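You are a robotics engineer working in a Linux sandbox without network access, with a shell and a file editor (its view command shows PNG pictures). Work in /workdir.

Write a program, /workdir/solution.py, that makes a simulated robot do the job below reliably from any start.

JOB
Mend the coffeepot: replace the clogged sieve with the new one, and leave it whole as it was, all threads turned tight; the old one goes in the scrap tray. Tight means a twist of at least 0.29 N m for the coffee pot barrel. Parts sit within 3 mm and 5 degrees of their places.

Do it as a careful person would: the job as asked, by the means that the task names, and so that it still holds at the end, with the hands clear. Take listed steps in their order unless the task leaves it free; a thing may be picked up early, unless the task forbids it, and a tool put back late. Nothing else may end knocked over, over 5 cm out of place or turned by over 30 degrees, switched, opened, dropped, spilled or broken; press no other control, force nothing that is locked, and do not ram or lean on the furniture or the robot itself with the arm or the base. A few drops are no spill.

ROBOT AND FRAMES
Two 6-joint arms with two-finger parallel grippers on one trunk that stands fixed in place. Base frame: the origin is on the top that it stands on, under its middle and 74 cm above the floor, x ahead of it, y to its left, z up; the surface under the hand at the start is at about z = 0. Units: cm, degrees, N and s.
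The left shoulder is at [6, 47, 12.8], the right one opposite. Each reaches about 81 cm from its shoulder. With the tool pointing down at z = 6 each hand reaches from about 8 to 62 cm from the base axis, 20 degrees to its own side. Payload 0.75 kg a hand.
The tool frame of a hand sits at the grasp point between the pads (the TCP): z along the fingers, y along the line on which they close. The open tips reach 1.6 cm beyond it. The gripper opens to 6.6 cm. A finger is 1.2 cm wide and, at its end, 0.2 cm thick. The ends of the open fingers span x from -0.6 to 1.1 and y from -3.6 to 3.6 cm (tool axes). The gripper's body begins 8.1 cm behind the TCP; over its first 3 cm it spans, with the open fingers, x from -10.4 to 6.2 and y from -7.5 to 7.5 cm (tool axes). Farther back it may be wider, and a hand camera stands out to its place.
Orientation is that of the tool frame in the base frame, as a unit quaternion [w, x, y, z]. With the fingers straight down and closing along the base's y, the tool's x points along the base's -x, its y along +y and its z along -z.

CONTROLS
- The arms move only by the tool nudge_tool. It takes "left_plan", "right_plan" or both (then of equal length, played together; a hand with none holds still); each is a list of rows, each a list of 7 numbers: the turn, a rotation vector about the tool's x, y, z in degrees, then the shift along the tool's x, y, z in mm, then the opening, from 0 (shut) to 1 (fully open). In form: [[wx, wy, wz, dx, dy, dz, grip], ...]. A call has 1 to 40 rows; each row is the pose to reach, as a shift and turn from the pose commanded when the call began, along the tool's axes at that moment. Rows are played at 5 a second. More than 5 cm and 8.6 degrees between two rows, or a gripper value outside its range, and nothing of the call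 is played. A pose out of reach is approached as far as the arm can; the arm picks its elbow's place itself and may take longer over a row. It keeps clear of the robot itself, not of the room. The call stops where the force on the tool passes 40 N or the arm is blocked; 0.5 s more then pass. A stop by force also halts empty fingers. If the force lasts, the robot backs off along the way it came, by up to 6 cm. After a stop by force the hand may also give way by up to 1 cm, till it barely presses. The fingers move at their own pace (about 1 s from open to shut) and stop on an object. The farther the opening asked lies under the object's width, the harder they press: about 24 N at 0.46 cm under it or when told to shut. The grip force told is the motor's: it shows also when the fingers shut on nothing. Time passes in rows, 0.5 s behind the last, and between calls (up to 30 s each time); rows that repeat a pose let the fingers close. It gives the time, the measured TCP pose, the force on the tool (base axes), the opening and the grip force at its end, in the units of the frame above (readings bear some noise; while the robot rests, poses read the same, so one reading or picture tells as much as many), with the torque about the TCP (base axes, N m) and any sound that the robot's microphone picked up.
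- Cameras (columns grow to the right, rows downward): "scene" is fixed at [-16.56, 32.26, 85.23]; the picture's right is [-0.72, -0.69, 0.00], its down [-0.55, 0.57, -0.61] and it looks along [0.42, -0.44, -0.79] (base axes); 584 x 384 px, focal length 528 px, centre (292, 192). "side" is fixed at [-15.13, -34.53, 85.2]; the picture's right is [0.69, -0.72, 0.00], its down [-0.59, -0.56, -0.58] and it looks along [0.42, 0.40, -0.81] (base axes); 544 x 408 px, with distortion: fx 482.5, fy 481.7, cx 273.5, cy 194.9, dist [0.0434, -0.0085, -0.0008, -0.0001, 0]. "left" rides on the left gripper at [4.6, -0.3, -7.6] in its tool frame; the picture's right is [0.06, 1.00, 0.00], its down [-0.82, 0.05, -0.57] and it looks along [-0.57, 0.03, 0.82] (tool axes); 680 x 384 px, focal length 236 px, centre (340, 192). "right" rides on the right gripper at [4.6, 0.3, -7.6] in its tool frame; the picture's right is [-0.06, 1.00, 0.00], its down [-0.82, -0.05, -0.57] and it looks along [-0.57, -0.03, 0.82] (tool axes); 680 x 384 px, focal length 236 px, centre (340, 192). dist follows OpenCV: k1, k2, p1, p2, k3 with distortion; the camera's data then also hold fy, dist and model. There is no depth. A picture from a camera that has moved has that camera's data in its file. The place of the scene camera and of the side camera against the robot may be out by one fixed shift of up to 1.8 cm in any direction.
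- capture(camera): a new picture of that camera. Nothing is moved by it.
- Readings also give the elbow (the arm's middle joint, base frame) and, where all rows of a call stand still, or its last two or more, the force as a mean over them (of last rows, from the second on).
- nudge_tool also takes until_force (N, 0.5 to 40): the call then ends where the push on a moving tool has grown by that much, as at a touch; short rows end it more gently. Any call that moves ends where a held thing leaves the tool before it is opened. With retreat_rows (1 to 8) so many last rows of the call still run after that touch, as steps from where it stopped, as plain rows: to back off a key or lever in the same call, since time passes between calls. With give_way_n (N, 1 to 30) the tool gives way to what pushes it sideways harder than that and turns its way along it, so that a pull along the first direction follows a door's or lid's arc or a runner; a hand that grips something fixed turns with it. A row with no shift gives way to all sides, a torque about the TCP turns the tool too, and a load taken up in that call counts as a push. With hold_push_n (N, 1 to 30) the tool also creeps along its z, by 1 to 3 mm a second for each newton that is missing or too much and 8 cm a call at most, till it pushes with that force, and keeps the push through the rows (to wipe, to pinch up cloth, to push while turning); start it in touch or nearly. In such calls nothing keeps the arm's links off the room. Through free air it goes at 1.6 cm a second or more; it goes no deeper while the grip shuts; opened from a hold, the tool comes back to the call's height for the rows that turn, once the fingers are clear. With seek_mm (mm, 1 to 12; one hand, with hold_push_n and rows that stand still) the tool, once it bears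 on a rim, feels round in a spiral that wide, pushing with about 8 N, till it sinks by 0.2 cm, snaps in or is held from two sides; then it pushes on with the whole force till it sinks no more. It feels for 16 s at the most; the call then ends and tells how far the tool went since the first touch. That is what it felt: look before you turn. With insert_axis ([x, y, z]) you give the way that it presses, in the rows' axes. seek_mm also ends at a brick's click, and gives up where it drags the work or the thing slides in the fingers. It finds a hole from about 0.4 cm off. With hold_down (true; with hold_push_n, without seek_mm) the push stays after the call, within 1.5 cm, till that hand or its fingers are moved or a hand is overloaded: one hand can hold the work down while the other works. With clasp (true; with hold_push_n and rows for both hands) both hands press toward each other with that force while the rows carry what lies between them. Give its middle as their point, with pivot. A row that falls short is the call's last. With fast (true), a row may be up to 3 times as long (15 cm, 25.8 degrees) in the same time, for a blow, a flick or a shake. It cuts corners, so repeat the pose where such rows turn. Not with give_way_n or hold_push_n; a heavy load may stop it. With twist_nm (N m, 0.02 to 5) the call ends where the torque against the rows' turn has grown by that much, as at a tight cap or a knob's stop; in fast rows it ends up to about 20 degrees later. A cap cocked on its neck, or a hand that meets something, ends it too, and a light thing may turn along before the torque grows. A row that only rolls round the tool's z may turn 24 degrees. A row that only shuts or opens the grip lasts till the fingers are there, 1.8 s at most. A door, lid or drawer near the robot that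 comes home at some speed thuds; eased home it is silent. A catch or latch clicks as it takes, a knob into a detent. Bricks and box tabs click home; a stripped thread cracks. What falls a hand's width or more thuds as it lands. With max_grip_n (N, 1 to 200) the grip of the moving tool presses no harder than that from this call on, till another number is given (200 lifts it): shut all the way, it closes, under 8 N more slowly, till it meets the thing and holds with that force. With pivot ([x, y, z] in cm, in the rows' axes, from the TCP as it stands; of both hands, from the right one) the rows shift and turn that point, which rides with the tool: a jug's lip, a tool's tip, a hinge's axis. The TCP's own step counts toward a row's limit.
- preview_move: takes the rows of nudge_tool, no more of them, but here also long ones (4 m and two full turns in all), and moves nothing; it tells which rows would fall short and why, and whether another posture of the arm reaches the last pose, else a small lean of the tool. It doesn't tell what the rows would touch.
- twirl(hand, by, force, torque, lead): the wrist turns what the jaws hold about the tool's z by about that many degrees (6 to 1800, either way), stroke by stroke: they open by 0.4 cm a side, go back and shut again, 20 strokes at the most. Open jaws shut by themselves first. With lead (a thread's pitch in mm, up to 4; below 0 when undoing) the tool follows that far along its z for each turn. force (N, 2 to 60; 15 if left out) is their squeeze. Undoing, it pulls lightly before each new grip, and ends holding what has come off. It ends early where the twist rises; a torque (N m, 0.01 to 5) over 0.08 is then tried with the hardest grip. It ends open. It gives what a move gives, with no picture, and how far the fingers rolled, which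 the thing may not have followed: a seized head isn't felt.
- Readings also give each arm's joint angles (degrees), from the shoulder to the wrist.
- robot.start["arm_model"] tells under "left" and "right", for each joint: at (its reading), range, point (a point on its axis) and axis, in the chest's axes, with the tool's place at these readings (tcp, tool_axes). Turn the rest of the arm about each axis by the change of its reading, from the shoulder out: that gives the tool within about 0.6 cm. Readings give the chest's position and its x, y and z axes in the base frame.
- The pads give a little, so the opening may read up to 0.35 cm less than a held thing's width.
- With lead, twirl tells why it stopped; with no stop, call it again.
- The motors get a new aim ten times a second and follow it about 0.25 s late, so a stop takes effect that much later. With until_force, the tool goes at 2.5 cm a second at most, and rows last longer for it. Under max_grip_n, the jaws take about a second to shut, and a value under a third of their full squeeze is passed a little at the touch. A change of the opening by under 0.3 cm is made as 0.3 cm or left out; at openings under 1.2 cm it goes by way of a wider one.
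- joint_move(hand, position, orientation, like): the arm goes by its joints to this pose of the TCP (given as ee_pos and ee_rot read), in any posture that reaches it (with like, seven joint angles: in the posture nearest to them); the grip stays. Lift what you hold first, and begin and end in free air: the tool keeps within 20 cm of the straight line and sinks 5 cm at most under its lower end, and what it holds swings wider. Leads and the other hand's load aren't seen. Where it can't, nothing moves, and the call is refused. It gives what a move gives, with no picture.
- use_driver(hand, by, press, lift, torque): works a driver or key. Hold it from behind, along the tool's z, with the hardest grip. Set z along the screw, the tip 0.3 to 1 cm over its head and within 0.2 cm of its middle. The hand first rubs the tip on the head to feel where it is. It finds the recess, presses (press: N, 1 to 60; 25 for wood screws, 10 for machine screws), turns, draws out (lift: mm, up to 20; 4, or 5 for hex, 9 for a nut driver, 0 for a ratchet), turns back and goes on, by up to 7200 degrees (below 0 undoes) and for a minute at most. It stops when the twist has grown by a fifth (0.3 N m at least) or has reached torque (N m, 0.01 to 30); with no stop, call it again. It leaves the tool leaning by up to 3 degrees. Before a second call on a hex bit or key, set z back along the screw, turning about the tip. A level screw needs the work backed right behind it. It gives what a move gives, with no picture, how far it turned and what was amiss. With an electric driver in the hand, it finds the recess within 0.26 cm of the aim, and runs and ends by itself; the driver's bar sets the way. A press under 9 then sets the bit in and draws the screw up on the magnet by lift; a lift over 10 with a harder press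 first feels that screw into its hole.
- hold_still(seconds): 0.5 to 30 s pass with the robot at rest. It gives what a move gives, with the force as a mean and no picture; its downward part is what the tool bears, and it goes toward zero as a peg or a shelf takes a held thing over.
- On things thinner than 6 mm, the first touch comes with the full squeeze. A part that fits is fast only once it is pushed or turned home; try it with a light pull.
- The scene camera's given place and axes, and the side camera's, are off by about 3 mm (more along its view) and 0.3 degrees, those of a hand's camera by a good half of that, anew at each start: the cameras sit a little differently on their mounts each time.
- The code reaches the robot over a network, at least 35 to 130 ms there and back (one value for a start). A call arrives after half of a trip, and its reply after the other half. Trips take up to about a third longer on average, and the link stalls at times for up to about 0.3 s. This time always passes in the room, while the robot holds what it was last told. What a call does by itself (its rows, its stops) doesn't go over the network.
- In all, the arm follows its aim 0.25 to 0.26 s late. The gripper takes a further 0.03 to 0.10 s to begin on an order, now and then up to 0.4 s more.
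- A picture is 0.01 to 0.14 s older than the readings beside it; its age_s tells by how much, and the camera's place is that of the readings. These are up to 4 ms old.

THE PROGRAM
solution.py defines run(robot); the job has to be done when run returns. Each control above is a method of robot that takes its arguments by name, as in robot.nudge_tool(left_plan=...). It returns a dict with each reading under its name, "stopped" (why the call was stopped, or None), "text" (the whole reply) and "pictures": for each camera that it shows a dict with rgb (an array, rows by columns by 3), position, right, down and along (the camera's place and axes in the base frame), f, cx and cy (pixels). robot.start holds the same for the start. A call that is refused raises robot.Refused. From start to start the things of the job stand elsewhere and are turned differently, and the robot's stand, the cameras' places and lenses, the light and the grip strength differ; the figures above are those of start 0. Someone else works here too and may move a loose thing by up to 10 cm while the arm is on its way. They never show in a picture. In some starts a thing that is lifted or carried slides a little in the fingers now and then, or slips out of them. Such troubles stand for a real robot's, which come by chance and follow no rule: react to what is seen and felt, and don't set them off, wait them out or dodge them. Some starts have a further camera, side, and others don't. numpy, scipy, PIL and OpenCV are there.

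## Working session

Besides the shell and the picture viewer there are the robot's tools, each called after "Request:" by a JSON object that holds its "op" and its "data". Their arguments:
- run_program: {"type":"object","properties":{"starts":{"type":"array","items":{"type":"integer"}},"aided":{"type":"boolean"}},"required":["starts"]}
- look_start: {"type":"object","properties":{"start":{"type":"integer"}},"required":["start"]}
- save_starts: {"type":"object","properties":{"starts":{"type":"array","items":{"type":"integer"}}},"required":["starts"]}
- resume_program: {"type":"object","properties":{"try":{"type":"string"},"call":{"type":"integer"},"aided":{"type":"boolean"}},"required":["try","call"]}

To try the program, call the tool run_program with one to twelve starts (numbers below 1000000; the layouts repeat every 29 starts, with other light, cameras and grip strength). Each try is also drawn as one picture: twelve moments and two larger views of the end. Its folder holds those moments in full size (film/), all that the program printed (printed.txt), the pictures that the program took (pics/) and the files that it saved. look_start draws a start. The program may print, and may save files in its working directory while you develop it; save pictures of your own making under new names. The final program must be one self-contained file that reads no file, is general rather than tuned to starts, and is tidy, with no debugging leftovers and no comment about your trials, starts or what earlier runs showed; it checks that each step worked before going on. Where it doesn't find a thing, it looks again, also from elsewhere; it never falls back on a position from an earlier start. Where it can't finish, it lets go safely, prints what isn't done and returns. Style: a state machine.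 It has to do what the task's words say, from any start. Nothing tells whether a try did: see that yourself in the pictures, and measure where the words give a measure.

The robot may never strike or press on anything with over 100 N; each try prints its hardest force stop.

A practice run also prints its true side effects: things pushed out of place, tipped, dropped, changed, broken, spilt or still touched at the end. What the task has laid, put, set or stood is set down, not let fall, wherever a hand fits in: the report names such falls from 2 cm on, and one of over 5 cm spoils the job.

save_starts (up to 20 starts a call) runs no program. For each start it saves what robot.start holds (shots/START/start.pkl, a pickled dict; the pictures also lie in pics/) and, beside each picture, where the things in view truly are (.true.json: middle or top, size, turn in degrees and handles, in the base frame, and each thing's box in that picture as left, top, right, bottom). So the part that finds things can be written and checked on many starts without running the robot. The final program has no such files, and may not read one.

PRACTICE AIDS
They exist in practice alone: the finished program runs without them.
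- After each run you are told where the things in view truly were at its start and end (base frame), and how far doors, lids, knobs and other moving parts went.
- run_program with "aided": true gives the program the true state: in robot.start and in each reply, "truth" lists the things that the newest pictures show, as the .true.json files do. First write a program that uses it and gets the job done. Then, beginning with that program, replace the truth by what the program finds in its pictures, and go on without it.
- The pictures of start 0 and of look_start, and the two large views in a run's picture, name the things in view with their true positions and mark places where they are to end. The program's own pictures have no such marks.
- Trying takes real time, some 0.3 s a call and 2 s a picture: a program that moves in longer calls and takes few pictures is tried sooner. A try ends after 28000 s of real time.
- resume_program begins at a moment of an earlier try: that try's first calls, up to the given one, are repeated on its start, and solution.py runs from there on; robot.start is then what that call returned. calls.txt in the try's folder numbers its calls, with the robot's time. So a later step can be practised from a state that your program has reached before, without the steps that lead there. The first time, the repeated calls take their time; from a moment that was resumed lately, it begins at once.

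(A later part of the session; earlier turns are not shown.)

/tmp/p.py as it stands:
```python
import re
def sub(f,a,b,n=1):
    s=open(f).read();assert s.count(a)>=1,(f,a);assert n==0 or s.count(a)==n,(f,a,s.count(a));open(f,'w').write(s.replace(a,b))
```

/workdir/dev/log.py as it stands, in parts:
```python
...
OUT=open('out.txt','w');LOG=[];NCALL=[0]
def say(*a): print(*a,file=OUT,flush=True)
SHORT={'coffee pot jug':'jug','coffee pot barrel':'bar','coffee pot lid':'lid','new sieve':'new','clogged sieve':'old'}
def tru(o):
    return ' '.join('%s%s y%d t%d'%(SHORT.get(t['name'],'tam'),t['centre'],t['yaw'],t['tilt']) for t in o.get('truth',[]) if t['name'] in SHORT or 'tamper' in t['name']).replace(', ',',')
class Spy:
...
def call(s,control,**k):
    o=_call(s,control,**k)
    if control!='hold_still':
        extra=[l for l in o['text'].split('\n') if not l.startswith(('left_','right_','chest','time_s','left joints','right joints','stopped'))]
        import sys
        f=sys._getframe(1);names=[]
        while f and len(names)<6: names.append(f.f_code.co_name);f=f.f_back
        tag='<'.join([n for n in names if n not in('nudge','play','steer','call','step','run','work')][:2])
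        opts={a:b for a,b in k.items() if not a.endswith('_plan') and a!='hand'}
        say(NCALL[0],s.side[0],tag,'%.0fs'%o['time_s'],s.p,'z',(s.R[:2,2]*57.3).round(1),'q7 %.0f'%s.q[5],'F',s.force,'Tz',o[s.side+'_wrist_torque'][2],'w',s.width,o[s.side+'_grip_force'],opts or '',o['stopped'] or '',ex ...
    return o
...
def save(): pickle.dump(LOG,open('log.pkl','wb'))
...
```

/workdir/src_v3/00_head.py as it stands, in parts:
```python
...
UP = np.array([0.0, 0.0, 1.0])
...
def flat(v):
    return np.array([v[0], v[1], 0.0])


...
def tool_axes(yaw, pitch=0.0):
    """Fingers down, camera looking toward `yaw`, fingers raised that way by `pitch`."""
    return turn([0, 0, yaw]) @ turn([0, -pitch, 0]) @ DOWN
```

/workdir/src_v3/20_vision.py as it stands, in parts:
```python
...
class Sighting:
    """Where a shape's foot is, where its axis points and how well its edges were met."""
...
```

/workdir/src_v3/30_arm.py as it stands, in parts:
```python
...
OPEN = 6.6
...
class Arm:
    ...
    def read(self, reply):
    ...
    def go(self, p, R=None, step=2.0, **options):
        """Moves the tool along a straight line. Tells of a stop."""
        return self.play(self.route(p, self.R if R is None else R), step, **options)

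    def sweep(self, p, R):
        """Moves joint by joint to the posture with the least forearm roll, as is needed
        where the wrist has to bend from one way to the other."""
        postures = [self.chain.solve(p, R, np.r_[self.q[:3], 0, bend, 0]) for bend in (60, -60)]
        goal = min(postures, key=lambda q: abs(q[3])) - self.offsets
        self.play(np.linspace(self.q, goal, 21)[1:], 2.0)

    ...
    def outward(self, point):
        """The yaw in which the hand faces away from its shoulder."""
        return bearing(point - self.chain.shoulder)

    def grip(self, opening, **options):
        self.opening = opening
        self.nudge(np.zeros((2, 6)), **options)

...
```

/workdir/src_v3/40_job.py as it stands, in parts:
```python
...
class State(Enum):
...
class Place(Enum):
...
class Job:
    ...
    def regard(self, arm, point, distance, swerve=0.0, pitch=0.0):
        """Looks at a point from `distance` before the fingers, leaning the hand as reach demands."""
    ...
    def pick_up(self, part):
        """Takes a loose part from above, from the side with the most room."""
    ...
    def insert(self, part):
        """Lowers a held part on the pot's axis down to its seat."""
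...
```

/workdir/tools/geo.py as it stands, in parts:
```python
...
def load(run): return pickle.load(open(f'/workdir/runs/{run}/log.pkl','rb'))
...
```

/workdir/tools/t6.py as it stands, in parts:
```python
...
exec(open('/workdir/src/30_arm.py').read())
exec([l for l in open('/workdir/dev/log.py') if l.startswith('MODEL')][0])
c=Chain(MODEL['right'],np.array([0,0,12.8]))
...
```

```bash
cd /workdir && cat > dev/e12.py <<'E'
def run(robot):
    spy=Spy(robot)
    o=spy.nudge_tool(left_plan=[[0,0,0,0,0,-20*k,0] for k in range(1,9)])
    print(o['text']);print([k for k in o])
    for i in range(3):
        o=spy.capture(camera='scene');print([t for t in o['truth'] if 'barrel' in t['name']], o['text'][:300])
    o=spy.hold_still(seconds=1);print(o['text'][-200:])
    o=spy.capture(camera='left');print([t for t in o['truth'] if 'barrel' in t['name']])
E
./mk log e12
```

```text
(no output)
```

Request:
{"op": "resume_program", "data": {"try": "038_start27", "call": 335, "aided": true}}

```text
start 27: the program ran to its end; ended at 437 s after 6 calls; force stops 0; side effects: none; picture: runs/039_start27/film.png
truly, at the start (base frame, cm): coffee pot jug middle [20.6, 1.5, 4.8], turned -67.0 degrees; new sieve middle [34.4, 21.4, 2.4], turned -83.0 degrees; coffee pot lid middle [20.5, 1.8, 16.5], turned -67.0 degrees; coffee pot barrel middle [20.5, 1.8, 11.7], turned -67.0 degrees; pasado scrap top [23.9, -24.4, 0.4], turned -102.0 degrees; coffee pot board middle [28.3, 22.0, 0.4], turned -85.0 degrees; scrap tray middle [23.9, -24.4, 0.9], turned -102.0 degrees; coffee pot leaflet middle [55.3, -2.1, 13.3], turned -97.0 degrees; blue school t-shirt middle [50.0, 42.4, 3.2], its own corners (two of the hem, then the upper outer ends) [[42.1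, 41.9, 0.1], [49.3, 42.8, 0.1], [54.9, 32.6, 0.1], [44.5, 50.1, 0.1]], the middle of its top edge [58.4, 40.2, 0.5], 20% lying open
truly, at the end (base frame, cm): coffee pot jug middle [21.4, 0.8, 4.8], turned -98.0 degrees; new sieve middle [21.4, 0.9, 9.9], turned -53.0 degrees; coffee tamper middle [11.8, 14.8, 4.0], turned -107.0 degrees; coffee pot lid middle [23.8, 17.7, 3.1], turned -86.0 degrees; coffee pot barrel middle [31.4, 36.9, 3.1], turned -140.0 degrees; clogged sieve middle [24.2, -24.3, 2.0], turned -117.0 degrees; pasado scrap top [23.9, -24.4, 0.4], turned -102.0 degrees; coffee pot board middle [28.3, 22.0, 0.4], turned -85.0 degrees; blue school t-shirt middle [50.0, 42.4, 3.2], its own corners (two of the hem, then the upper outer ends) [[42.1, 41.9, 0.1], [49.3, 42.8, 0.1], [54.9, 32.6, 0.1], [44.5, 50.1, 0.1]], the middle of its top edge [58.4, 40.2, 0.5], 20% lying open; scrap tray middle [23.9, -24.4, 0.9], turned -102.0 degrees; drip liner board middle [26.2, 42.5, -12.4], turned -90.0 degrees; coffee pot leaflet middle [55.3, -2.1, 13.3], turned -97.0 degrees
time_s: 435.3
left_ee_pos: [32.23, 34.76, 20.15]
left_ee_rot: [-0.012, -0.105, 0.994, -0.029]
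left_ft_force: [2.4, -2.1, 3.0]
left_wrist_torque: [0.09, 0.31, -0.01]
left_width: 0.0
left_grip_force: 16.5
left_joint angles: [22.6, -13.1, 0.0, 109.4, 3.6, 83.4, 34.2]
left_elbow: [5.1, 47.39, 43.39]
right_ee_pos: [19.63, -27.69, 26.27]
right_ee_rot: [0.003, -0.489, 0.872, -0.01]
right_ft_force: [0.3, 0.7, 0.1]
right_wrist_torque: [0.01, 0.04, -0.04]
right_width: 2.96
right_grip_force: 0.0
right_joint angles: [55.8, -22.8, 0.0, 106.1, -1.2, 96.8, -2.9]
right_elbow: [2.6, -52.09, 42.8]
left joints allow a turn about the tool's z of: [210.0, -140.0]
chest position: [0.02, -0.01, 12.82]
chest axes: [[1.0, 0.0, 0.0], [0.0, 1.0, 0.0], [0.0, 0.0, 1.0]]
stopped in row 7 (left hand): the held thing left the tool; the commanded pose is now the measured one
['stopped', 'text', 'time_s', 'left_ee_pos', 'left_ee_rot', 'left_ft_force', 'left_wrist_torque', 'left_width', 'left_grip_force', 'left_joint angles', 'left_elbow', 'right_ee_pos', 'right_ee_rot', 'right_ft_force', 'right_wrist_torque', 'right_width', 'right_grip_force', 'right_joint angles', 'right_elbow', "left joints allow a turn about the tool's z of", 'chest position', 'chest axes', 'stopped in row 7 (left hand)', 'truth', 'pictures']
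[{'name': 'coffee pot barrel', 'centre': [31.4, 36.9, 3.1], 'size': [6.0, 6.0, 6.2], 'yaw': -140.0, 'tilt': 0, 'foot_top_z': [0.0, 6.2]}] taken
[{'name': 'coffee pot barrel', 'centre': [31.4, 36.9, 3.1], 'size': [6.0, 6.0, 6.2], 'yaw': -140.0, 'tilt': 0, 'foot_top_z': [0.0, 6.2]}] taken
[{'name': 'coffee pot barrel', 'centre': [31.4, 36.9, 3.1], 'size': [6.0, 6.0, 6.2], 'yaw': -140.0, 'tilt': 0, 'foot_top_z': [0.0, 6.2]}] taken
.0
right_joint angles: [55.8, -22.8, 0.0, 106.2, -1.2, 96.8, -2.9]
right_elbow: [2.6, -52.09, 42.8]
chest position: [0.02, -0.01, 12.82]
chest axes: [[1.0, 0.0, 0.0], [0.0, 1.0, 0.0], [0.0, 0.0, 1.0]]
[{'name': 'coffee pot barrel', 'centre': [31.4, 36.9, 3.1], 'size': [6.0, 6.0, 6.2], 'yaw': -140.0, 'tilt': 0, 'foot_top_z': [0.0, 6.2]}]
```

```bash
cd /workdir && cat tools/lg.py; ./py tools/lg.py raw 038_start27 319 324 381 384
```

```text
from vis import *
def load_log(run):
    d=glob.glob(f'/workdir/runs/{run}/log.pkl')[0];return {e['n']:e for e in pickle.load(open(d,'rb'))}
FINGER = np.array([[0.9, 0, 1.6], [-0.15, 0, 1.6], [-1.2, 0, -4.5], [2.0, 0, -4.5], [2.0, 3.2, -4.5], [-1.2, 7, -4.5]])
def view_at(e):
    v=View(dict(rgb=cv2.imdecode(e['rgb'],1),f=e['f'],cx=340,cy=192),e['origin'],e['axes'])
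    for side in (-1, 1): v.hide(e['p'] + ((FINGER + [0, e['w'] / 2, 0]) * [1, side, 1]) @ e['R'].T)
    return v
def bright(rgb,g=.7): return ((rgb/255)**g*255).astype(np.uint8)
def fits(e,size=330):
    v=view_at(e);out=[]
    for name,foot,axis,k,rf,ra,sc,free in e['fits']:
        if name not in globals() or not isinstance(globals()[name],Turned): continue
        v.free=np.unpackbits(free)[:v.free.size].reshape(v.free.shape)
        out.append(draw(v,globals()[name],Sighting(rf,ra,sc),size,f"{e['n']} {name}"))
    return out
if __name__=='__main__':
    L=load_log(sys.argv[2]);ns=[int(a) for a in sys.argv[3:]]
    if sys.argv[1]=='raw':
        ims=[]
        for n in ns:
            im=bright(view_at(L[n]).rgb).copy();cv2.putText(im,str(n),(5,20),0,.7,(255,255,0));ims.append(im)
        show(ims,cols=2)
    else: show([im for n in ns or L for im in fits(L[n],330 if ns else 220)],cols=4 if ns else 6)
```

View /tmp/a.png

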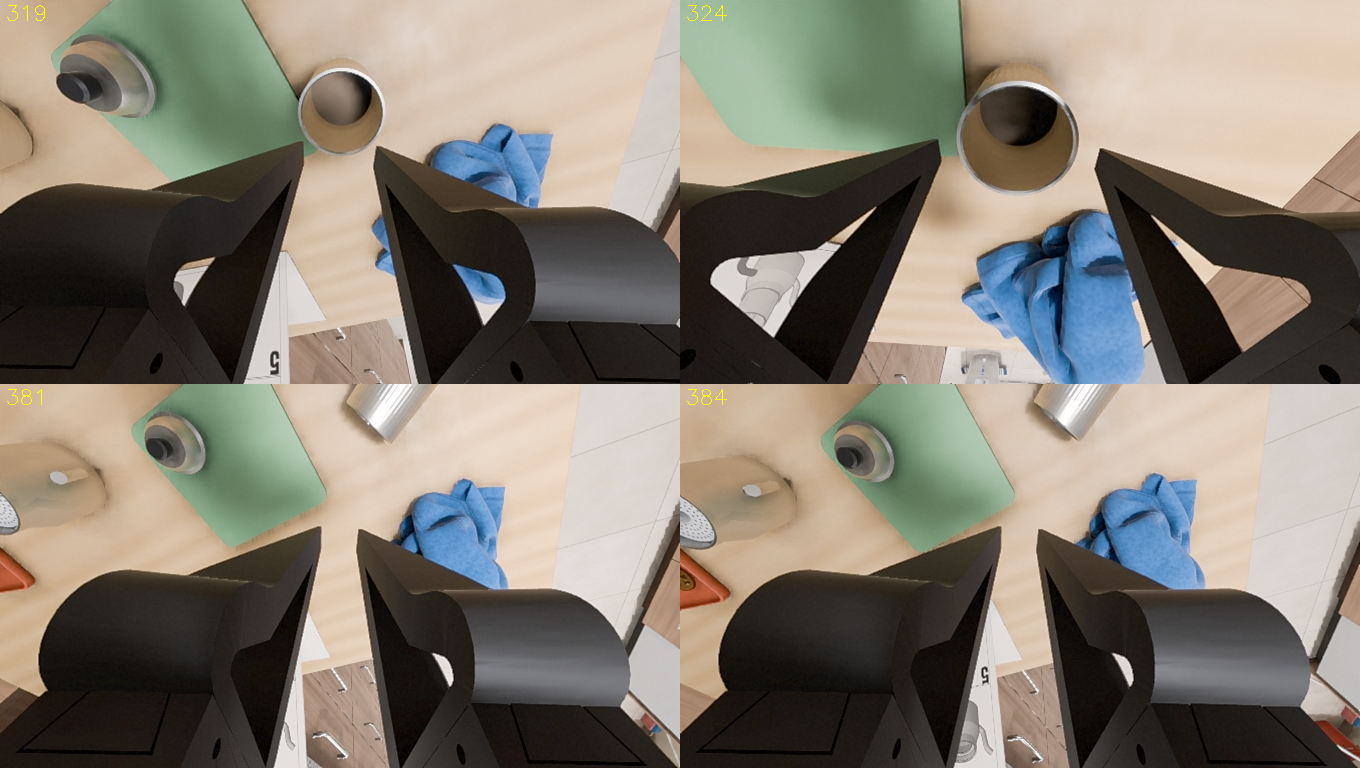

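```bash
cd /workdir && cat tools/vis.py | head -50; cat py; grep -n 'STATE\|== ' runs/038_start27/out.txt | cut -c1-110 | head -70; ls dev; cat dev/e10.py 2>/dev/null | head -40
```

```text
import sys,pickle,json,glob,time
exec(''.join(open('/workdir/src/'+f).read() for f in ['00_head.py','10_shapes.py','20_vision.py']))
OPEN_POT=JUG.topped(BARREL,8.6);WHOLE_POT=OPEN_POT.topped(LID,14.2)
from geo import pics,cam,show,load
np.set_printoptions(precision=2,suppress=True,linewidth=200)
def fingers(v,p,R,w):
    for sg in (-1,1):
        P=np.array([[.8,0,1.7],[-.4,0,1.7],[.8,.3,1.7],[-2,.2,-4],[2.1,.2,-4],[2.1,3,-4],[-2,6,-5]])*[1,sg,1]+[0,sg*w/2,0]
        v.hide(p+P@R.T)
def view_of(e):
    c=cam(e);v=View(e['o']['pictures'][e['cam']],c[0],c[1]);fingers(v,e['p'],e['R'],e['o'][e['cam']+'_width']);return v
def start_view(s,h):
    st=pickle.load(open(f'/workdir/shots/{s}/start.pkl','rb'));p=st['pictures'][h]
    v=View(p,np.array(p['position']),Rotation.from_matrix(np.stack([p['right'],p['down'],p['along']],1)).as_matrix())
    fingers(v,np.array(st[h+'_ee_pos']),from_quat(st[h+'_ee_rot']),6.6);return v
def start_truth(s):
    T={}
    for f in glob.glob(f'/workdir/shots/{s}/pics/*.true.json'):
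        j=json.load(open(f));j=j['things'] if isinstance(j,dict) and 'things' in j else j
        for t in j:T[t['name']]=t
    return T
def draw(v,shape,s,size=380,txt=''):
    o=shape.outline(s.foot,s.axis,v.origin,48);u=v.project(s.foot+o.points)
    lo=u.min(0);hi=u.max(0);h=int(max(hi-lo)/2*1.15+6);c=np.round((lo+hi)/2).astype(int)
    M=np.array([[size/(2*h),0,0],[0,size/(2*h),0]]);M[:,2]=size/2-M[0,0]*c
    im=cv2.warpAffine(v.rgb,M,(size,size),flags=cv2.INTER_CUBIC);im=((im/255)**.75*255).astype(np.uint8)
    for q,f in zip(u@M[:,:2].T+M[:,2],v.is_free(u)): cv2.circle(im,(int(round(q[0])),int(round(q[1]))),1,(255,0,0) if f else (0,0,255),-1)
    cv2.putText(im,txt+' %.2f'%s.score,(3,14),0,.5,(255,255,0));return im
#!/bin/bash
PYTHONPATH=$PYTHONPATH:/workdir/tools:/workdir exec python3 "$@"
1:#### STATE SURVEY call 0
2:== survey [] call 0 engaged 720
3:== search_pot ['right'] call 2 engaged 720
29:== find_tray [] call 22 engaged 720
36:== search_pot ['left'] call 31 engaged 720
62:== find_handle [''] call 51 engaged 720
68:#### STATE FETCH_POT call 55
69:== carry_pot [array([22.5,  2. ,  0. ]), np.float64(-98.0)] call 55 engaged 720
92:#### STATE FIND_SIEVE call 77
93:== search_table ['new sieve', array([27., 22.,  0.])] call 77 engaged 720
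101:#### STATE LID_OFF call 84
102:== take_off ['lid'] call 84 engaged 720
103:== free_spot ['lid'] call 84 engaged 720
124:== set_down ['lid'] call 103 engaged 720
128:== measure_held ['lid', ''] call 107 engaged 720
140:== stands_at_spot ['lid'] call 116 engaged 720
144:#### STATE TAMPER_OUT call 118
145:== take_off ['tamper'] call 118 engaged 720
146:== free_spot ['tamper'] call 118 engaged 720
170:== set_down ['tamper'] call 140 engaged 720
174:== measure_held ['tamper', ''] call 144 engaged 720
186:== stands_at_spot ['tamper'] call 153 engaged 720
190:#### STATE BARREL_OFF call 155
191:== take_off ['barrel'] call 155 engaged 720
192:== free_spot ['barrel'] call 155 engaged 720
197:== hold_handle [] call 159 engaged 720
231:== unscrew [array([22.68,  1.77, 14.2 ])] call 190 engaged 720
248:== set_down ['barrel'] call 207 engaged 0
254:== measure_held ['barrel', ''] call 213 engaged 0
265:== stands_at_spot ['barrel'] call 221 engaged 0
269:#### STATE SCRAP_SIEVE call 223
270:== take_off ['clogged sieve'] call 223 engaged 0
271:== find_tray [] call 223 engaged 0
272:== release_handle [] call 223 engaged 0
304:== set_down ['clogged sieve'] call 253 engaged 0
308:== measure_held ['clogged sieve', ''] call 257 engaged 0
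320:== stands_at_spot ['clogged sieve'] call 266 engaged 0
324:#### STATE SIEVE_IN call 268
325:== put_in ['new sieve'] call 268 engaged 0
326:== pick_up ['new sieve'] call 268 engaged 0
345:== insert ['new sieve'] call 286 engaged 0
346:== sight_past ['new sieve'] call 286 engaged 0
350:== measure_held ['new sieve', ''] call 290 engaged 0
356:== measure_held ['new sieve', ''] call 293 engaged 0
379:== is_seated ['new sieve'] call 311 engaged 0
385:#### STATE BARREL_ON call 314
386:== put_in ['barrel'] call 314 engaged 0
387:== pick_up ['barrel'] call 314 engaged 0
409:== insert ['barrel'] call 335 engaged 0
410:== sight_past ['barrel'] call 335 engaged 0
416:== recover [] call 338 engaged 0
422:#### STATE BARREL_ON call 344
423:== put_in ['barrel'] call 344 engaged 0
424:== find ['barrel'] call 344 engaged 0
425:== search_table ['barrel', array([32.54, 35.3 , 14.4 ])] call 344 engaged 0
457:== recover [] call 373 engaged 0
462:#### STATE BARREL_ON call 378
463:== put_in ['barrel'] call 378 engaged 0
464:== find ['barrel'] call 378 engaged 0
465:== search_table ['barrel', array([32.54, 35.3 , 14.4 ])] call 378 engaged 0
497:== recover [] call 407 engaged 0
502:#### STATE BARREL_ON call 412
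503:== put_in ['barrel'] call 412 engaged 0
504:== find ['barrel'] call 412 engaged 0
505:== search_table ['barrel', array([32.54, 35.3 , 14.4 ])] call 412 engaged 0
537:== stand_down [] call 441 engaged 0
538:== recover [] call 441 engaged 0
base.py
base0.py
e1.py
e10.py
e11.py
e12.py
e2.py
e3.py
e4.py
e5.py
e6.py
e7.py
e8.py
e9.py
log.py
main.py
def run(robot):
    r=Spy(robot);L=Arm(r,'left');R=Arm(r,'right');L.arms=R.arms=[L,R];L.opening=OPEN;R.opening=0
    def pic():
        o=r.capture(camera='scene')
        say('        ',tru(o))
    try:
        L.settle(L.p-UP*0.9,L.R,0.1,0.2)
        L.grip(0);pic()
        for a in (-150,-145,-135,-120,-100,-60,0,60,120,155):
            L.roll(a,0,8);pic()
        for a in (140,100,0,-100):
            L.roll(a,0,8);pic()
        for a in (0,100,120,140,155):
            L.roll(a,0,8);pic()
    except Exception as e: say(repr(e));pic()
```

```bash
cd /workdir
cat > dev/main.py <<'E'
def traced(name):
    f=getattr(Job,name)
    def g(s,*a,**k):
        say('==',name,[getattr(x,'name',getattr(x,'side',x if isinstance(x,(float,np.ndarray)) and np.size(x)<4 else '')) for x in a],'call',NCALL[0],'engaged %.0f'%s.engaged)
        r=f(s,*a,**k)
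        if name in('free_spot','sight_past','is_seated','stands_at_spot'): say('   ->',r)
        if name in('survey','hold_handle','find_tray'): say('   -> pot',s.pot,'handle',s.handle,'tray',s.tray)
        if name=='measure_held': say('   -> in hand',a[0].in_hand.foot,(a[0].in_hand.axis[:2]*57.3).round(1))
        return r
    setattr(Job,name,g)
for n in 'survey take_off unscrew tighten turn_up_to put_in hold_handle release_handle return_pot free_spot find_tray carry_pot insert sight_past set_down measure_held search_table search_pot find is_seated pick_up find_handle stands_at_spot recover stand_down stand_up'.split():
    if hasattr(Job,n): traced(n)
STATES={}
def dump(s):
    sg=lambda x:x and (x.foot,x.axis)
    return pickle.dumps(dict(job={k:getattr(s,k) for k in 'pot handle home tray engaged at_handle landmark'.split()},
        parts=[(p.place.name,sg(p.last_seen),sg(p.in_hand),p.spot) for p in s.parts],
        arms=[{k:getattr(a,k) for k in 'offsets hints mount aim stuck opening'.split()} for a in (s.left,s.right)]))
def restore(s,b):
    d=pickle.loads(b);vars(s).update(d['job']);sg=lambda x:x and Sighting(*x)
    for p,(pl,a,b,c) in zip(s.parts,d['parts']): p.place,p.last_seen,p.in_hand,p.spot=Place[pl],sg(a),sg(b),c
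    for a,e in zip((s.left,s.right),d['arms']): vars(a).update(e);a.read(a.reply)
_step=Job.step;TROUBLES=[];RESUME=[]
def step(s,state):
    if RESUME:
        n,name,b=RESUME.pop();restore(s,b);NCALL[0]=n;return State[name]
    say('#### STATE',state.name,'call',NCALL[0]);STATES[NCALL[0]]=(state.name,dump(s))
    try: return _step(s,state)
    except Exception as e:
        say('!!!!',state.name,'call',NCALL[0],repr(e));TROUBLES.append('%s@%d: %s'%(state.name,NCALL[0],str(e)[:70]))
        for c in('scene',s.left.side): s.left.robot.capture(camera=c);say('!!!! truth',tru(s.left.robot.last))
        raise
Job.step=step
_run=run
def run(robot):
    import builtins
    spy=Spy(robot);_print=builtins.print
    globals()['print']=lambda *a,**k:_print(*a,file=OUT,flush=True)
    try: _run(spy)
    except Exception as e: say(traceback.format_exc());TROUBLES.append('CRASH '+repr(e))
    finally:
        save();say('TROUBLES',TROUBLES);pickle.dump(spy.truth,open('truth.pkl','wb'));pickle.dump(STATES,open('states.pkl','wb'))
E
cat > rs <<'E'
#!/usr/bin/env python3
# rs RUN CALL: writes dev/state.py, so that "./mk log main state" resumes with the job's state at that call
import sys,pickle,base64
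S=pickle.load(open(f'/workdir/runs/{sys.argv[1]}/states.pkl','rb'))
if len(sys.argv)<3: print({n:s[0] for n,s in S.items()});sys.exit()
n=int(sys.argv[2]);open('/workdir/dev/state.py','w').write(f"RESUME.append(({n},{S[n][0]!r},base64.b64decode({base64.b64encode(S[n][1])!r})))\n");print(S[n][0])
E
chmod +x rs; ./mk log main
```

```text
(no output)
```

Request:
{"op": "run_program", "data": {"starts": [33,34], "aided": true}}

```text
start 33: the program ran to its end; ended at 711 s after 526 calls; force stops 0; side effects: none; picture: runs/040_start33/film.png
truly, at the start (base frame, cm): coffee pot jug middle [18.8, 1.0, 4.8], turned -93.0 degrees; new sieve middle [30.6, 21.8, 2.2], turned -131.0 degrees; coffee pot lid middle [18.8, 1.3, 16.5], turned -93.0 degrees; coffee pot barrel middle [18.8, 1.3, 11.7], turned -93.0 degrees; pasado scrap top [18.9, -19.0, 0.4], turned -94.0 degrees; scrap tray middle [18.9, -19.0, 0.9], turned -94.0 degrees; coffee pot leaflet middle [49.4, 10.7, 13.3], turned -92.0 degrees; coffee pot board middle [22.0, 29.7, 0.4], turned -82.0 degrees
truly, at the end (base frame, cm): coffee pot jug middle [18.9, 0.4, 4.8], turned -101.0 degrees; new sieve middle [19.0, 0.6, 9.8], turned 172.0 degrees; coffee pot lid middle [19.0, 0.8, 16.5], turned -95.0 degrees; coffee pot barrel middle [18.9, 0.7, 11.7], turned -137.0 degrees; clogged sieve middle [19.0, -18.8, 2.0], turned -103.0 degrees; pasado scrap top [18.9, -19.0, 0.4], turned -94.0 degrees; coffee pot board middle [22.0, 29.7, 0.4], turned -82.0 degrees; scrap tray middle [18.9, -19.0, 0.9], turned -94.0 degrees; coffee pot leaflet middle [49.4, 10.7, 13.3], turned -92.0 degrees; blue school t-shirt middle [45.0, 47.4, 3.2], its own corners (two of the hem, then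 the upper outer ends) [[37.1, 47.0, 0.1], [44.3, 47.8, 0.1], [49.9, 37.6, 0.1], [39.5, 55.1, 0.1]], the middle of its top edge [53.4, 45.2, 0.5], 20% lying open

start 34: the program ran to its end; ended at 741 s after 558 calls; force stops 0; side effects: none; picture: runs/040_start34/film.png
truly, at the start (base frame, cm): coffee pot jug middle [24.9, -0.2, 4.8], turned -153.0 degrees; new sieve middle [37.4, 22.2, 2.3], turned 31.0 degrees; coffee pot lid middle [25.1, -0.1, 16.5], turned -153.0 degrees; coffee pot barrel middle [25.1, -0.1, 11.7], turned -153.0 degrees; pasado scrap top [28.0, -21.9, 0.4], turned -92.0 degrees; scrap tray middle [28.0, -21.9, 0.9], turned -92.0 degrees; coffee pot board middle [28.5, 22.7, 0.4], turned -97.0 degrees; coffee pot leaflet middle [54.7, -9.3, 13.3], turned -79.0 degrees
truly, at the end (base frame, cm): coffee pot jug middle [24.6, -0.5, 4.8], turned -156.0 degrees; new sieve middle [25.0, -0.3, 9.8], turned 22.0 degrees; coffee pot lid middle [24.8, -0.3, 16.5], turned -125.0 degrees; coffee pot barrel middle [24.9, -0.4, 11.7], turned 76.0 degrees; clogged sieve middle [27.8, -21.8, 2.0], turned -142.0 degrees; pasado scrap top [28.0, -21.9, 0.4], turned -92.0 degrees; scrap tray middle [28.0, -21.9, 0.9], turned -92.0 degrees; coffee pot board middle [28.5, 22.6, 0.4], turned -97.0 degrees; blue school t-shirt middle [50.0, 42.4, 3.2], its own corners (two of the hem, then the upper outer ends) [[42.1, 41.9, 0.1], [49.3, 42.8, 0.1], [54.9, 32.6, 0.1], [44.5, 50.1, 0.1]], the middle of its top edge [58.4, 40.2, 0.5], 20% lying open; coffee pot leaflet middle [54.7, -9.3, 13.3], turned -79.0 degrees
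```

```bash
cd /workdir && ./sm 040; ./rs 040_start33; grep PIC runs/040_start33/out.txt | sed -n '40,48p' | cut -c1-220
```

```text
040_start33 last=RETURN_POT  Tz=0.54 grip 31.3  738 []
040_start34 last=RETURN_POT  Tz=0.52 grip 32.1  764 ['TAMPER_IN@424: the tamper is no longer where it was']
{0: 'SURVEY', 54: 'FETCH_POT', 76: 'FIND_SIEVE', 83: 'LID_OFF', 117: 'TAMPER_OUT', 154: 'BARREL_OFF', 221: 'SCRAP_SIEVE', 260: 'SIEVE_IN', 302: 'BARREL_ON', 350: 'TIGHTEN', 404: 'TAMPER_IN', 456: 'LID_ON', 498: 'RETURN_POT'}
237 PIC r jug[22.3,1.7,4.8] y-97 t0 new[30.6,21.8,2.2] y-131 t15 tam[12.5,15.8,4.0] y-106 t0 lid[21.3,25.0,3.1] y-83 t0 bar[34.6,31.0,3.1] y-145 t0 old[22.3,2.0,9.9] y-97 t0
249 PIC r jug[22.3,1.7,4.8] y-97 t0 new[30.6,21.8,2.2] y-131 t15 lid[21.3,25.0,3.1] y-83 t0 bar[34.6,31.0,3.1] y-145 t0 old[19.0,-19.0,5.6] y-105 t0
260 PIC r jug[22.3,1.7,4.8] y-97 t0 new[30.6,21.8,2.2] y-131 t15 lid[21.3,25.0,3.1] y-83 t0 bar[34.6,31.0,3.1] y-145 t0 old[19.0,-18.8,2.0] y-103 t0
266 PIC l jug[22.3,1.7,4.8] y-97 t0 new[30.6,21.8,2.2] y-131 t15 lid[21.3,25.0,3.1] y-83 t0 bar[34.6,31.0,3.1] y-145 t0 old[19.0,-18.8,2.0] y-103 t0
271 PIC l jug[22.3,1.7,4.8] y-97 t0 new[30.6,21.8,2.2] y-131 t15 lid[21.3,25.0,3.1] y-83 t0 bar[34.6,31.0,3.1] y-145 t0 old[19.0,-18.8,2.0] y-103 t0
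282 PIC l jug[22.3,1.7,4.8] y-97 t0 new[27.5,4.2,14.1] y175 t3 lid[21.3,25.0,3.1] y-83 t0 bar[34.6,31.0,3.1] y-145 t0 old[19.0,-18.8,2.0] y-103 t0
285 PIC l jug[22.3,1.7,4.8] y-97 t0 new[16.7,-0.2,13.6] y175 t2 lid[21.3,25.0,3.1] y-83 t0 bar[34.6,31.0,3.1] y-145 t0 old[19.0,-18.8,2.0] y-103 t0
302 PIC l jug[22.3,1.7,4.8] y-97 t0 new[22.4,1.8,9.9] y176 t0 lid[21.3,25.0,3.1] y-83 t0 bar[34.6,31.0,3.1] y-145 t0 old[19.0,-18.8,2.0] y-103 t0
307 PIC l jug[22.3,1.7,4.8] y-97 t0 new[22.4,1.8,9.9] y176 t0 lid[21.3,25.0,3.1] y-83 t0 bar[34.6,31.0,3.1] y-145 t0 old[19.0,-18.8,2.0] y-103 t0
```

```bash
cd /workdir && cat > dev/e13.py <<'E'
def experiment(s,part):
    arm=s.left
    def T():
        o=arm.robot.capture(camera='scene');say('TRUTH',[t for t in o['truth'] if t['name'] in SHORT and t['name']!='coffee pot jug' or 'tamper' in t['name']])
    for part,spot,pitch,z in ((s.barrel,[33,33],75,9),(s.tamper,[14,16],75,10),(s.new,[33,20],125,12),(s.lid,[24,26],115,12)):
        s.pick_up(part)
        p=np.array([*spot,z*1.0]);yaw=arm.outward(p)
        arm.go(flat(arm.p)+UP*22)
        arm.go(flat(p)+UP*22,tool_axes(yaw))
        arm.sweep(flat(p)+UP*22,tool_axes(yaw,pitch))
        arm.go(p,tool_axes(yaw,pitch))
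        arm.grip(OPEN);part.place=Place.LOST
        arm.go(flat(arm.p)+UP*24)
        arm.sweep(flat(p)+UP*24,tool_axes(yaw))
        T()
    for x,y in((33,33),(14,16),(33,20),(24,26)):
        s.regard(arm,np.array([x,y,0.]),24)
    raise KeyboardInterrupt
Job.put_in=experiment
_r2=run
def run(robot):
    try:_r2(robot)
    except KeyboardInterrupt: pass
E
./rs 040_start33 260 && ./mk log main state e13
```

```text
SIEVE_IN
```

Request:
{"op": "resume_program", "data": {"try": "040_start33", "call": 260, "aided": true}}

```text
start 33: the program ran to its end; ended at 555 s after 154 calls; force stops 0; side effects: none; picture: runs/041_start33/film.png
truly, at the start (base frame, cm): coffee pot jug middle [18.8, 1.0, 4.8], turned -93.0 degrees; new sieve middle [30.6, 21.8, 2.2], turned -131.0 degrees; coffee pot lid middle [18.8, 1.3, 16.5], turned -93.0 degrees; coffee pot barrel middle [18.8, 1.3, 11.7], turned -93.0 degrees; pasado scrap top [18.9, -19.0, 0.4], turned -94.0 degrees; scrap tray middle [18.9, -19.0, 0.9], turned -94.0 degrees; coffee pot leaflet middle [49.4, 10.7, 13.3], turned -92.0 degrees; coffee pot board middle [22.0, 29.7, 0.4], turned -82.0 degrees
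truly, at the end (base frame, cm): coffee pot jug middle [22.3, 1.7, 4.8], turned -97.0 degrees; new sieve middle [30.6, 21.8, 2.2], turned -131.0 degrees; coffee tamper middle [12.5, 15.8, 4.0], turned -106.0 degrees; coffee pot lid middle [21.3, 25.0, 3.1], turned -83.0 degrees; coffee pot barrel middle [36.2, 28.5, 3.0], turned 147.0 degrees; clogged sieve middle [19.0, -18.8, 2.0], turned -103.0 degrees; pasado scrap top [18.9, -19.0, 0.4], turned -94.0 degrees; coffee pot board middle [22.0, 29.7, 0.4], turned -82.0 degrees; scrap tray middle [18.9, -19.0, 0.9], turned -94.0 degrees; coffee pot leaflet middle [49.4, 10.7, 13.3], turned -92.0 degrees; blue school t-shirt middle [45.0, 47.4, 3.2], its own corners (two of the hem, then the upper outer ends) [[37.1, 47.0, 0.1], [44.3, 47.8, 0.1], [49.9, 37.6, 0.1], [39.5, 55.1, 0.1]], the middle of its top edge [53.4, 45.2, 0.5], 20% lying open
truly, parts that move: dial turns from 0 (shut) to 355 (open) degrees: 0 at the start, 0 to 0 on the way, 0 at the end
```

```bash
cd /workdir && W=220 ./o 041 '' 'old jug' | grep -v 'trim<' | head -70
```

```text
#### STATE SIEVE_IN call 260
== pick_up ['barrel'] call 260 engaged 0
261 r go<pass_over 349s [ 18.84 -18.54  22.93] z [1.2 1.8] q7 0 F [ 1.1  0.3 -6.6] Tz -0.02 w 3.04 0.1   
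262 r go<pass_over 351s [ 19.79 -26.96  26.14] z [0.1 0.3] q7 0 F [3.8 7.8 4.5] Tz -0.02 w 3.04 0.1   
263 l go<pass_over 353s [34.87 30.76 22.62] z [-0.5  0.3] q7 3 F [-7.9  4.3 -3.6] Tz -0.02 w 6.59 0.1   
264 l go<pass_over 354s [34.83 30.99 15.78] z [-0.1 -0. ] q7 3 F [ 0.6 -0.3  5.4] Tz -0.04 w 6.59 0.1   
266 PIC l new[30.6,21.8,2.2] y-131 t15 lid[21.3,25.0,3.1] y-83 t0 bar[34.6,31.0,3.1] y-145 t0
    fit LONE_BARREL [34.83 31.01  0.12] ax [0.5 0.5] top [34.89 31.06  6.32] sc 0.64 d [0.03 0.03 0.16] 3.0
267 l go<pick_up 359s [34.9  31.04 14.69] z [-0.1 -0. ] q7 -57 F [ 0.9 -0.4  4.9] Tz -0.02 w 6.59 0.0   
268 l go<settle 361s [34.92 31.02  9.37] z [0.4 0.1] q7 -57 F [ 1.7 -0.8  3.8] Tz -0.03 w 6.59 0.1   
270 PIC l new[30.6,21.8,2.2] y-131 t15 tam[12.5,15.8,4.0] y-106 t0 lid[21.3,25.0,3.1] y-83 t0 bar[34.6,31.0,3.1] y-145 t0
    fit LONE_BARREL [34.9  31.04 -0.05] ax [-0.   0.1] top [34.89 31.05  6.15] sc 0.52 d [ 0.   -0.01 -0.17] 1.0
278 l ease<close_on 369s [34.93 31.07  5.09] z [-0.3 -0. ] q7 -58 F [ 0.2 -0.4 -0.3] Tz -0.02 w 6.59 0.1   
279 l grip<close_on 371s [34.93 31.06  5.09] z [-0.3 -0.1] q7 -58 F [-0.6 -0.6  0.6] Tz -0.03 w 5.81 32.7   
280 l go<pick_up 373s [35.07 31.04  7.26] z [ 0.2 -0.3] q7 -57 F [-1.3  0.2 -6.8] Tz 0.02 w 5.81 33.2   
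281 l go<experiment 375s [35.1  31.1  22.07] z [ 0.4 -0.4] q7 -57 F [ 0.9  0.4 -7.4] Tz -0.01 w 5.81 33.1   
282 l go<experiment 378s [32.89 33.05 22.01] z [-0.  -0.2] q7 2 F [ 8.7 -4.8  2.7] Tz -0.04 w 5.81 32.5   
283 l sweep<experiment 382s [32.98 32.97 22.14] z [ 49.3 -25.4] q7 -2 F [ 7.8 -3.8  1. ] Tz -0.02 w 5.81 32.9   
284 l go<experiment 385s [32.22 31.74  8.76] z [ 47.  -28.7] q7 8 F [2.8 0.3 6.6] Tz -0.04 w 5.81 32.7   
285 l grip<experiment 386s [32.23 31.72  8.74] z [ 47.  -28.8] q7 8 F [ 0.9 -2.   7.7] Tz 0.05 w 6.59 0.0   
286 l go<experiment 388s [32.3  32.23 24.55] z [ 48.3 -27.7] q7 36 F [ 3.1  1.3 -6.2] Tz -0.12 w 6.59 0.1   
287 l sweep<experiment 389s [32.37 32.29 24.7 ] z [ 48.4 -27.5] q7 37 F [-3.7  1.9 -4.5] Tz 0.07 w 6.59 0.0   ["left hand out of reach, approached as far as the arm can: row 1 (row 1: the arm can't take that pose from th
TRUTH [{'name': 'new sieve', 'centre': [30.6, 21.8, 2.2], 'size': [5.9, 5.9, 3.1], 'yaw': -131.0, 'tilt': 15, 'foot_top_z': [-0.3, 4.8]}, {'name': 'coffee tamper', 'centre': [12.5, 15.8, 4.0], 'size': [5.2, 5.2, 7.9], 'y
== pick_up ['tamper'] call 288 engaged 0
289 l go<pass_over 392s [20.63 33.4  21.44] z [ 41.9 -39. ] q7 0 F [ 5.4 -5.2  4. ] Tz -0.04 w 6.59 0.1   ['left hand out of reach, approached as far as the arm can: row 7 (row 7: joint 3 at its end (1 is at the shoulder
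290 l go<pass_over 393s [20.35 33.41 21.4 ] z [ 41.5 -39.3] q7 -0 F [ 6.5 -5.5  4.9] Tz -0.08 w 6.59 0.1   ['left hand out of reach, approached as far as the arm can: row 1 (row 1: joint 3, 5 at its end (1 is at the shou
291 l go<pass_over 394s [20.23 33.14 20.65] z [ 41. -40.] q7 0 F [ 1.8 -2.2  0.3] Tz 0.06 w 6.59 0.1  stopped in row 3 (left hand): the arm was blocked (arm near the robot's body); the commanded pose is now the measured 
!!!! SIEVE_IN call 291 Trouble("the left arm was stopped: stopped in row 3 (left hand): the arm was blocked (arm near the robot's body); the commanded pose is now the measured one")
!!!! truth new[30.6,21.8,2.2] y-131 t15 tam[12.5,15.8,4.0] y-106 t0 lid[21.3,25.0,3.1] y-83 t0 bar[36.2,28.5,3.0] y147 t90
!!!! truth new[30.6,21.8,2.2] y-131 t15 tam[12.5,15.8,4.0] y-106 t0 lid[21.3,25.0,3.1] y-83 t0 bar[36.2,28.5,3.0] y147 t90
While trying to put the new sieve in: the left arm was stopped: stopped in row 3 (left hand): the arm was blocked (arm near the robot's body); the commanded pose is now the measured one.
== recover [] call 293 engaged 0
295 l ease<recover 396s [20.23 33.16 20.72] z [ 41.  -39.9] q7 0 F [ 2.4 -2.9  0. ] Tz 0.04 w 6.59 0.0   ['stops so far: 1']
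296 l go<recover 399s [17.59 35.84 14.03] z [ 38.1 -36.7] q7 -11 F [ 2.2 -2.2 -4.7] Tz 0.01 w 6.59 0.1   ["left hand out of reach, approached as far as the arm can: row 11 (row 11: the arm would meet the robot's body; sh
297 r ease<recover 400s [ 19.72 -27.38  26.29] z [0.1 0.2] q7 0 F [-1.1 -0.6 -1.3] Tz 0.05 w 3.04 0.1   ['stops so far: 1']
298 r go<recover 400s [ 19.87 -27.29  26.43] z [-0.2 -0.4] q7 0 F [-5.5 -4.5 -8.3] Tz 0.0 w 3.04 0.0   ['stops so far: 1']
#### STATE SIEVE_IN call 298
== pick_up ['barrel'] call 298 engaged 0
299 l go<pass_over 402s [17.72 35.66 22.47] z [ 37.6 -36.3] q7 -13 F [-2.8  3.7 -7.7] Tz 0.03 w 6.59 0.0   ['stops so far: 1']
300 l go<pass_over 407s [34.93 31.2  22.76] z [-0.4  0.5] q7 3 F [-8.2  3.6 -5.6] Tz 0.0 w 6.59 0.1   ['stops so far: 1']
301 l go<pass_over 408s [34.75 30.91 15.73] z [-0.1 -0.1] q7 3 F [ 0.5 -0.1  4.2] Tz 0.02 w 6.59 0.0   ['stops so far: 1']
303 PIC l new[30.6,21.8,2.2] y-131 t15 tam[12.5,15.8,4.0] y-106 t0 lid[21.3,25.0,3.1] y-83 t0 bar[36.2,28.5,3.0] y147 t90
    fit LONE_BARREL NONE near [34.83 31.01 -0.04] 3.0
== find ['barrel'] call 303 engaged 0
== search_table ['barrel', array([34.83, 31.01, -0.04])] call 303 engaged 0
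304 l go<pass_over 411s [34.92 31.07 23.83] z [0.2 0.1] q7 3 F [-7.3  4.1 -6.3] Tz 0.03 w 6.59 0.1   ['stops so far: 1']
306 PIC l new[30.6,21.8,2.2] y-131 t15 tam[12.5,15.8,4.0] y-106 t0 lid[21.3,25.0,3.1] y-83 t0 bar[36.2,28.5,3.0] y147 t90
    fit LONE_BARREL NONE near [34.83 31.01  0.5 ] 14
307 l go<pass_over 414s [32.01 33.97 24.36] z [ 0.3 -0.3] q7 2 F [ 7.1 -5.1  3.5] Tz 0.08 w 6.59 0.1   ['stops so far: 1']
309 PIC l new[30.6,21.8,2.2] y-131 t15 tam[12.5,15.8,4.0] y-106 t0 lid[21.3,25.0,3.1] y-83 t0 bar[36.2,28.5,3.0] y147 t90
    fit LONE_BARREL NONE near [32.  34.   0.5] 14
310 l go<pass_over 418s [32.12 22.07 23.61] z [-0.4  0.4] q7 3 F [-6.5  6.7 -6.3] Tz 0.04 w 6.59 0.0   ['stops so far: 1']
312 PIC l new[30.6,21.8,2.2] y-131 t15 tam[12.5,15.8,4.0] y-106 t0 lid[21.3,25.0,3.1] y-83 t0 bar[36.2,28.5,3.0] y147 t90
    fit LONE_BARREL NONE near [32.  22.   0.5] 14
313 l go<pass_over 423s [17.77 34.03 24.15] z [ 0.9 -0.8] q7 4 F [ 4.4 -3.4  4.6] Tz -0.03 w 6.59 0.0   ['stops so far: 1']
315 PIC l new[30.6,21.8,2.2] y-131 t15 tam[12.5,15.8,4.0] y-106 t0 lid[21.3,25.0,3.1] y-83 t0 bar[36.2,28.5,3.0] y147 t90
    fit LONE_BARREL NONE near [18.  34.   0.5] 14
316 l go<pass_over 428s [18.23 22.08 23.6 ] z [-0.4  0.8] q7 3 F [-3.5  6.3 -4.4] Tz 0.03 w 6.59 0.1   ['stops so far: 1']
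318 PIC l new[30.6,21.8,2.2] y-131 t15 tam[12.5,15.8,4.0] y-106 t0 lid[21.3,25.0,3.1] y-83 t0 bar[36.2,28.5,3.0] y147 t90
    fit LONE_BARREL NONE near [18.  22.   0.5] 14
319 l go<pass_over 433s [31.94  9.89 23.87] z [0.  0.1] q7 3 F [-7.7 10.1 -7.5] Tz -0.02 w 6.59 0.0   ['stops so far: 1']
321 PIC l new[30.6,21.8,2.2] y-131 t15 tam[12.5,15.8,4.0] y-106 t0 lid[21.3,25.0,3.1] y-83 t0 bar[36.2,28.5,3.0] y147 t90
    fit LONE_BARREL NONE near [32.  10.   0.5] 14
322 l go<pass_over 437s [17.94  9.99 24.26] z [-0.   0.3] q7 3 F [  4.6 -12.6   5.2] Tz -0.04 w 6.59 0.0   ['stops so far: 1']
324 PIC l new[30.6,21.8,2.2] y-131 t15 tam[12.5,15.8,4.0] y-106 t0 lid[21.3,25.0,3.1] y-83 t0 bar[36.2,28.5,3.0] y147 t90
    fit LONE_BARREL NONE near [18.  10.   0.5] 14
325 l go<pass_over 442s [30.16 -0.31 23.46] z [ 4.2 -8.6] q7 2 F [-8.  16.3 -9.3] Tz -0.01 w 6.59 0.0   ['stops so far: 1']
327 PIC l new[30.6,21.8,2.2] y-131 t15 tam[12.5,15.8,4.0] y-106 t0 lid[21.3,25.0,3.1] y-83 t0 bar[36.2,28.5,3.0] y147 t90
    fit LONE_BARREL NONE near [32.  -4.   0.5] 14
328 l go<pass_over 446s [17.54 -2.1  23.79] z [ 1.6 -5.1] q7 3 F [-1.9 11.1 -5.1] Tz -0.02 w 6.59 0.1   ['stops so far: 1']
```

```bash
cd /workdir && python3 - <<'E'
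import sys; sys.path.insert(0,'/tmp')
from p import sub
sub('dev/e13.py',"""        p=np.array([*spot,z*1.0]);yaw=arm.outward(p)
        arm.go(flat(arm.p)+UP*22)
        arm.go(flat(p)+UP*22,tool_axes(yaw))
        arm.sweep(flat(p)+UP*22,tool_axes(yaw,pitch))
        arm.go(p,tool_axes(yaw,pitch))
        arm.grip(OPEN);part.place=Place.LOST
        arm.go(flat(arm.p)+UP*24)
        arm.sweep(flat(p)+UP*24,tool_axes(yaw))""","""        p=np.array([*spot,z*1.0]);yaw=arm.outward(p)+sw
        arm.go(flat(arm.p)+UP*22)
        arm.go(flat(p)+UP*22,tool_axes(yaw))
        arm.go(flat(p)+UP*22,tool_axes(yaw,pitch))
        arm.go(p,tool_axes(yaw,pitch))
        arm.grip(OPEN);part.place=Place.LOST
        arm.go(flat(arm.p)+UP*22)
        arm.go(flat(p)+UP*22,tool_axes(yaw))
        arm.go(flat(p)+UP*22,tool_axes(yaw-sw))""")
sub('dev/e13.py',"for part,spot,pitch,z in ((s.barrel,[33,33],75,9),(s.tamper,[14,16],75,10),(s.new,[33,20],125,12),(s.lid,[24,26],115,12)):","for part,spot,pitch,z,sw in ((s.barrel,[31,34],75,8,-70),(s.tamper,[16,16],75,9,-70),(s.new,[33,16],125,14,-70),(s.lid,[22,26],115,13,-70)):")
sub('dev/log.py',"'q7 %.0f'%s.q[5]","'q %.0f %.0f %.0f'%tuple(s.q[3:])")
E
./mk log main state e13
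```

```text
(no output)
```

Request:
{"op": "resume_program", "data": {"try": "040_start33", "call": 260, "aided": true}}

```text
start 33: the program ran to its end; ended at 653 s after 208 calls; force stops 0; side effects: none; picture: runs/042_start33/film.png
truly, at the start (base frame, cm): coffee pot jug middle [18.8, 1.0, 4.8], turned -93.0 degrees; new sieve middle [30.6, 21.8, 2.2], turned -131.0 degrees; coffee pot lid middle [18.8, 1.3, 16.5], turned -93.0 degrees; coffee pot barrel middle [18.8, 1.3, 11.7], turned -93.0 degrees; pasado scrap top [18.9, -19.0, 0.4], turned -94.0 degrees; scrap tray middle [18.9, -19.0, 0.9], turned -94.0 degrees; coffee pot leaflet middle [49.4, 10.7, 13.3], turned -92.0 degrees; coffee pot board middle [22.0, 29.7, 0.4], turned -82.0 degrees
truly, at the end (base frame, cm): coffee pot jug middle [22.3, 1.7, 4.8], turned -97.0 degrees; new sieve middle [34.3, 30.6, 1.6], turned -134.0 degrees; coffee tamper middle [18.4, 18.0, 1.8], turned 105.0 degrees; coffee pot lid middle [21.3, 25.0, 3.1], turned -83.0 degrees; coffee pot barrel middle [41.4, 33.5, 2.9], turned -6.0 degrees; clogged sieve middle [19.0, -18.8, 2.0], turned -103.0 degrees; pasado scrap top [18.9, -19.0, 0.4], turned -94.0 degrees; coffee pot board middle [22.0, 29.7, 0.4], turned -82.0 degrees; scrap tray middle [18.9, -19.0, 0.9], turned -94.0 degrees; coffee pot leaflet middle [50.9, 10.4, 13.3], turned -95.0 degrees; blue school t-shirt middle [45.0, 47.4, 3.2], its own corners (two of the hem, then the upper outer ends) [[37.1, 47.0, 0.1], [44.3, 47.8, 0.1], [49.9, 37.6, 0.1], [39.5, 55.1, 0.1]], the middle of its top edge [53.4, 45.2, 0.5], 20% lying open
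truly, parts that move: dial turns from 0 (shut) to 355 (open) degrees: 0 at the start, 0 to 0 on the way, 0 at the end
```

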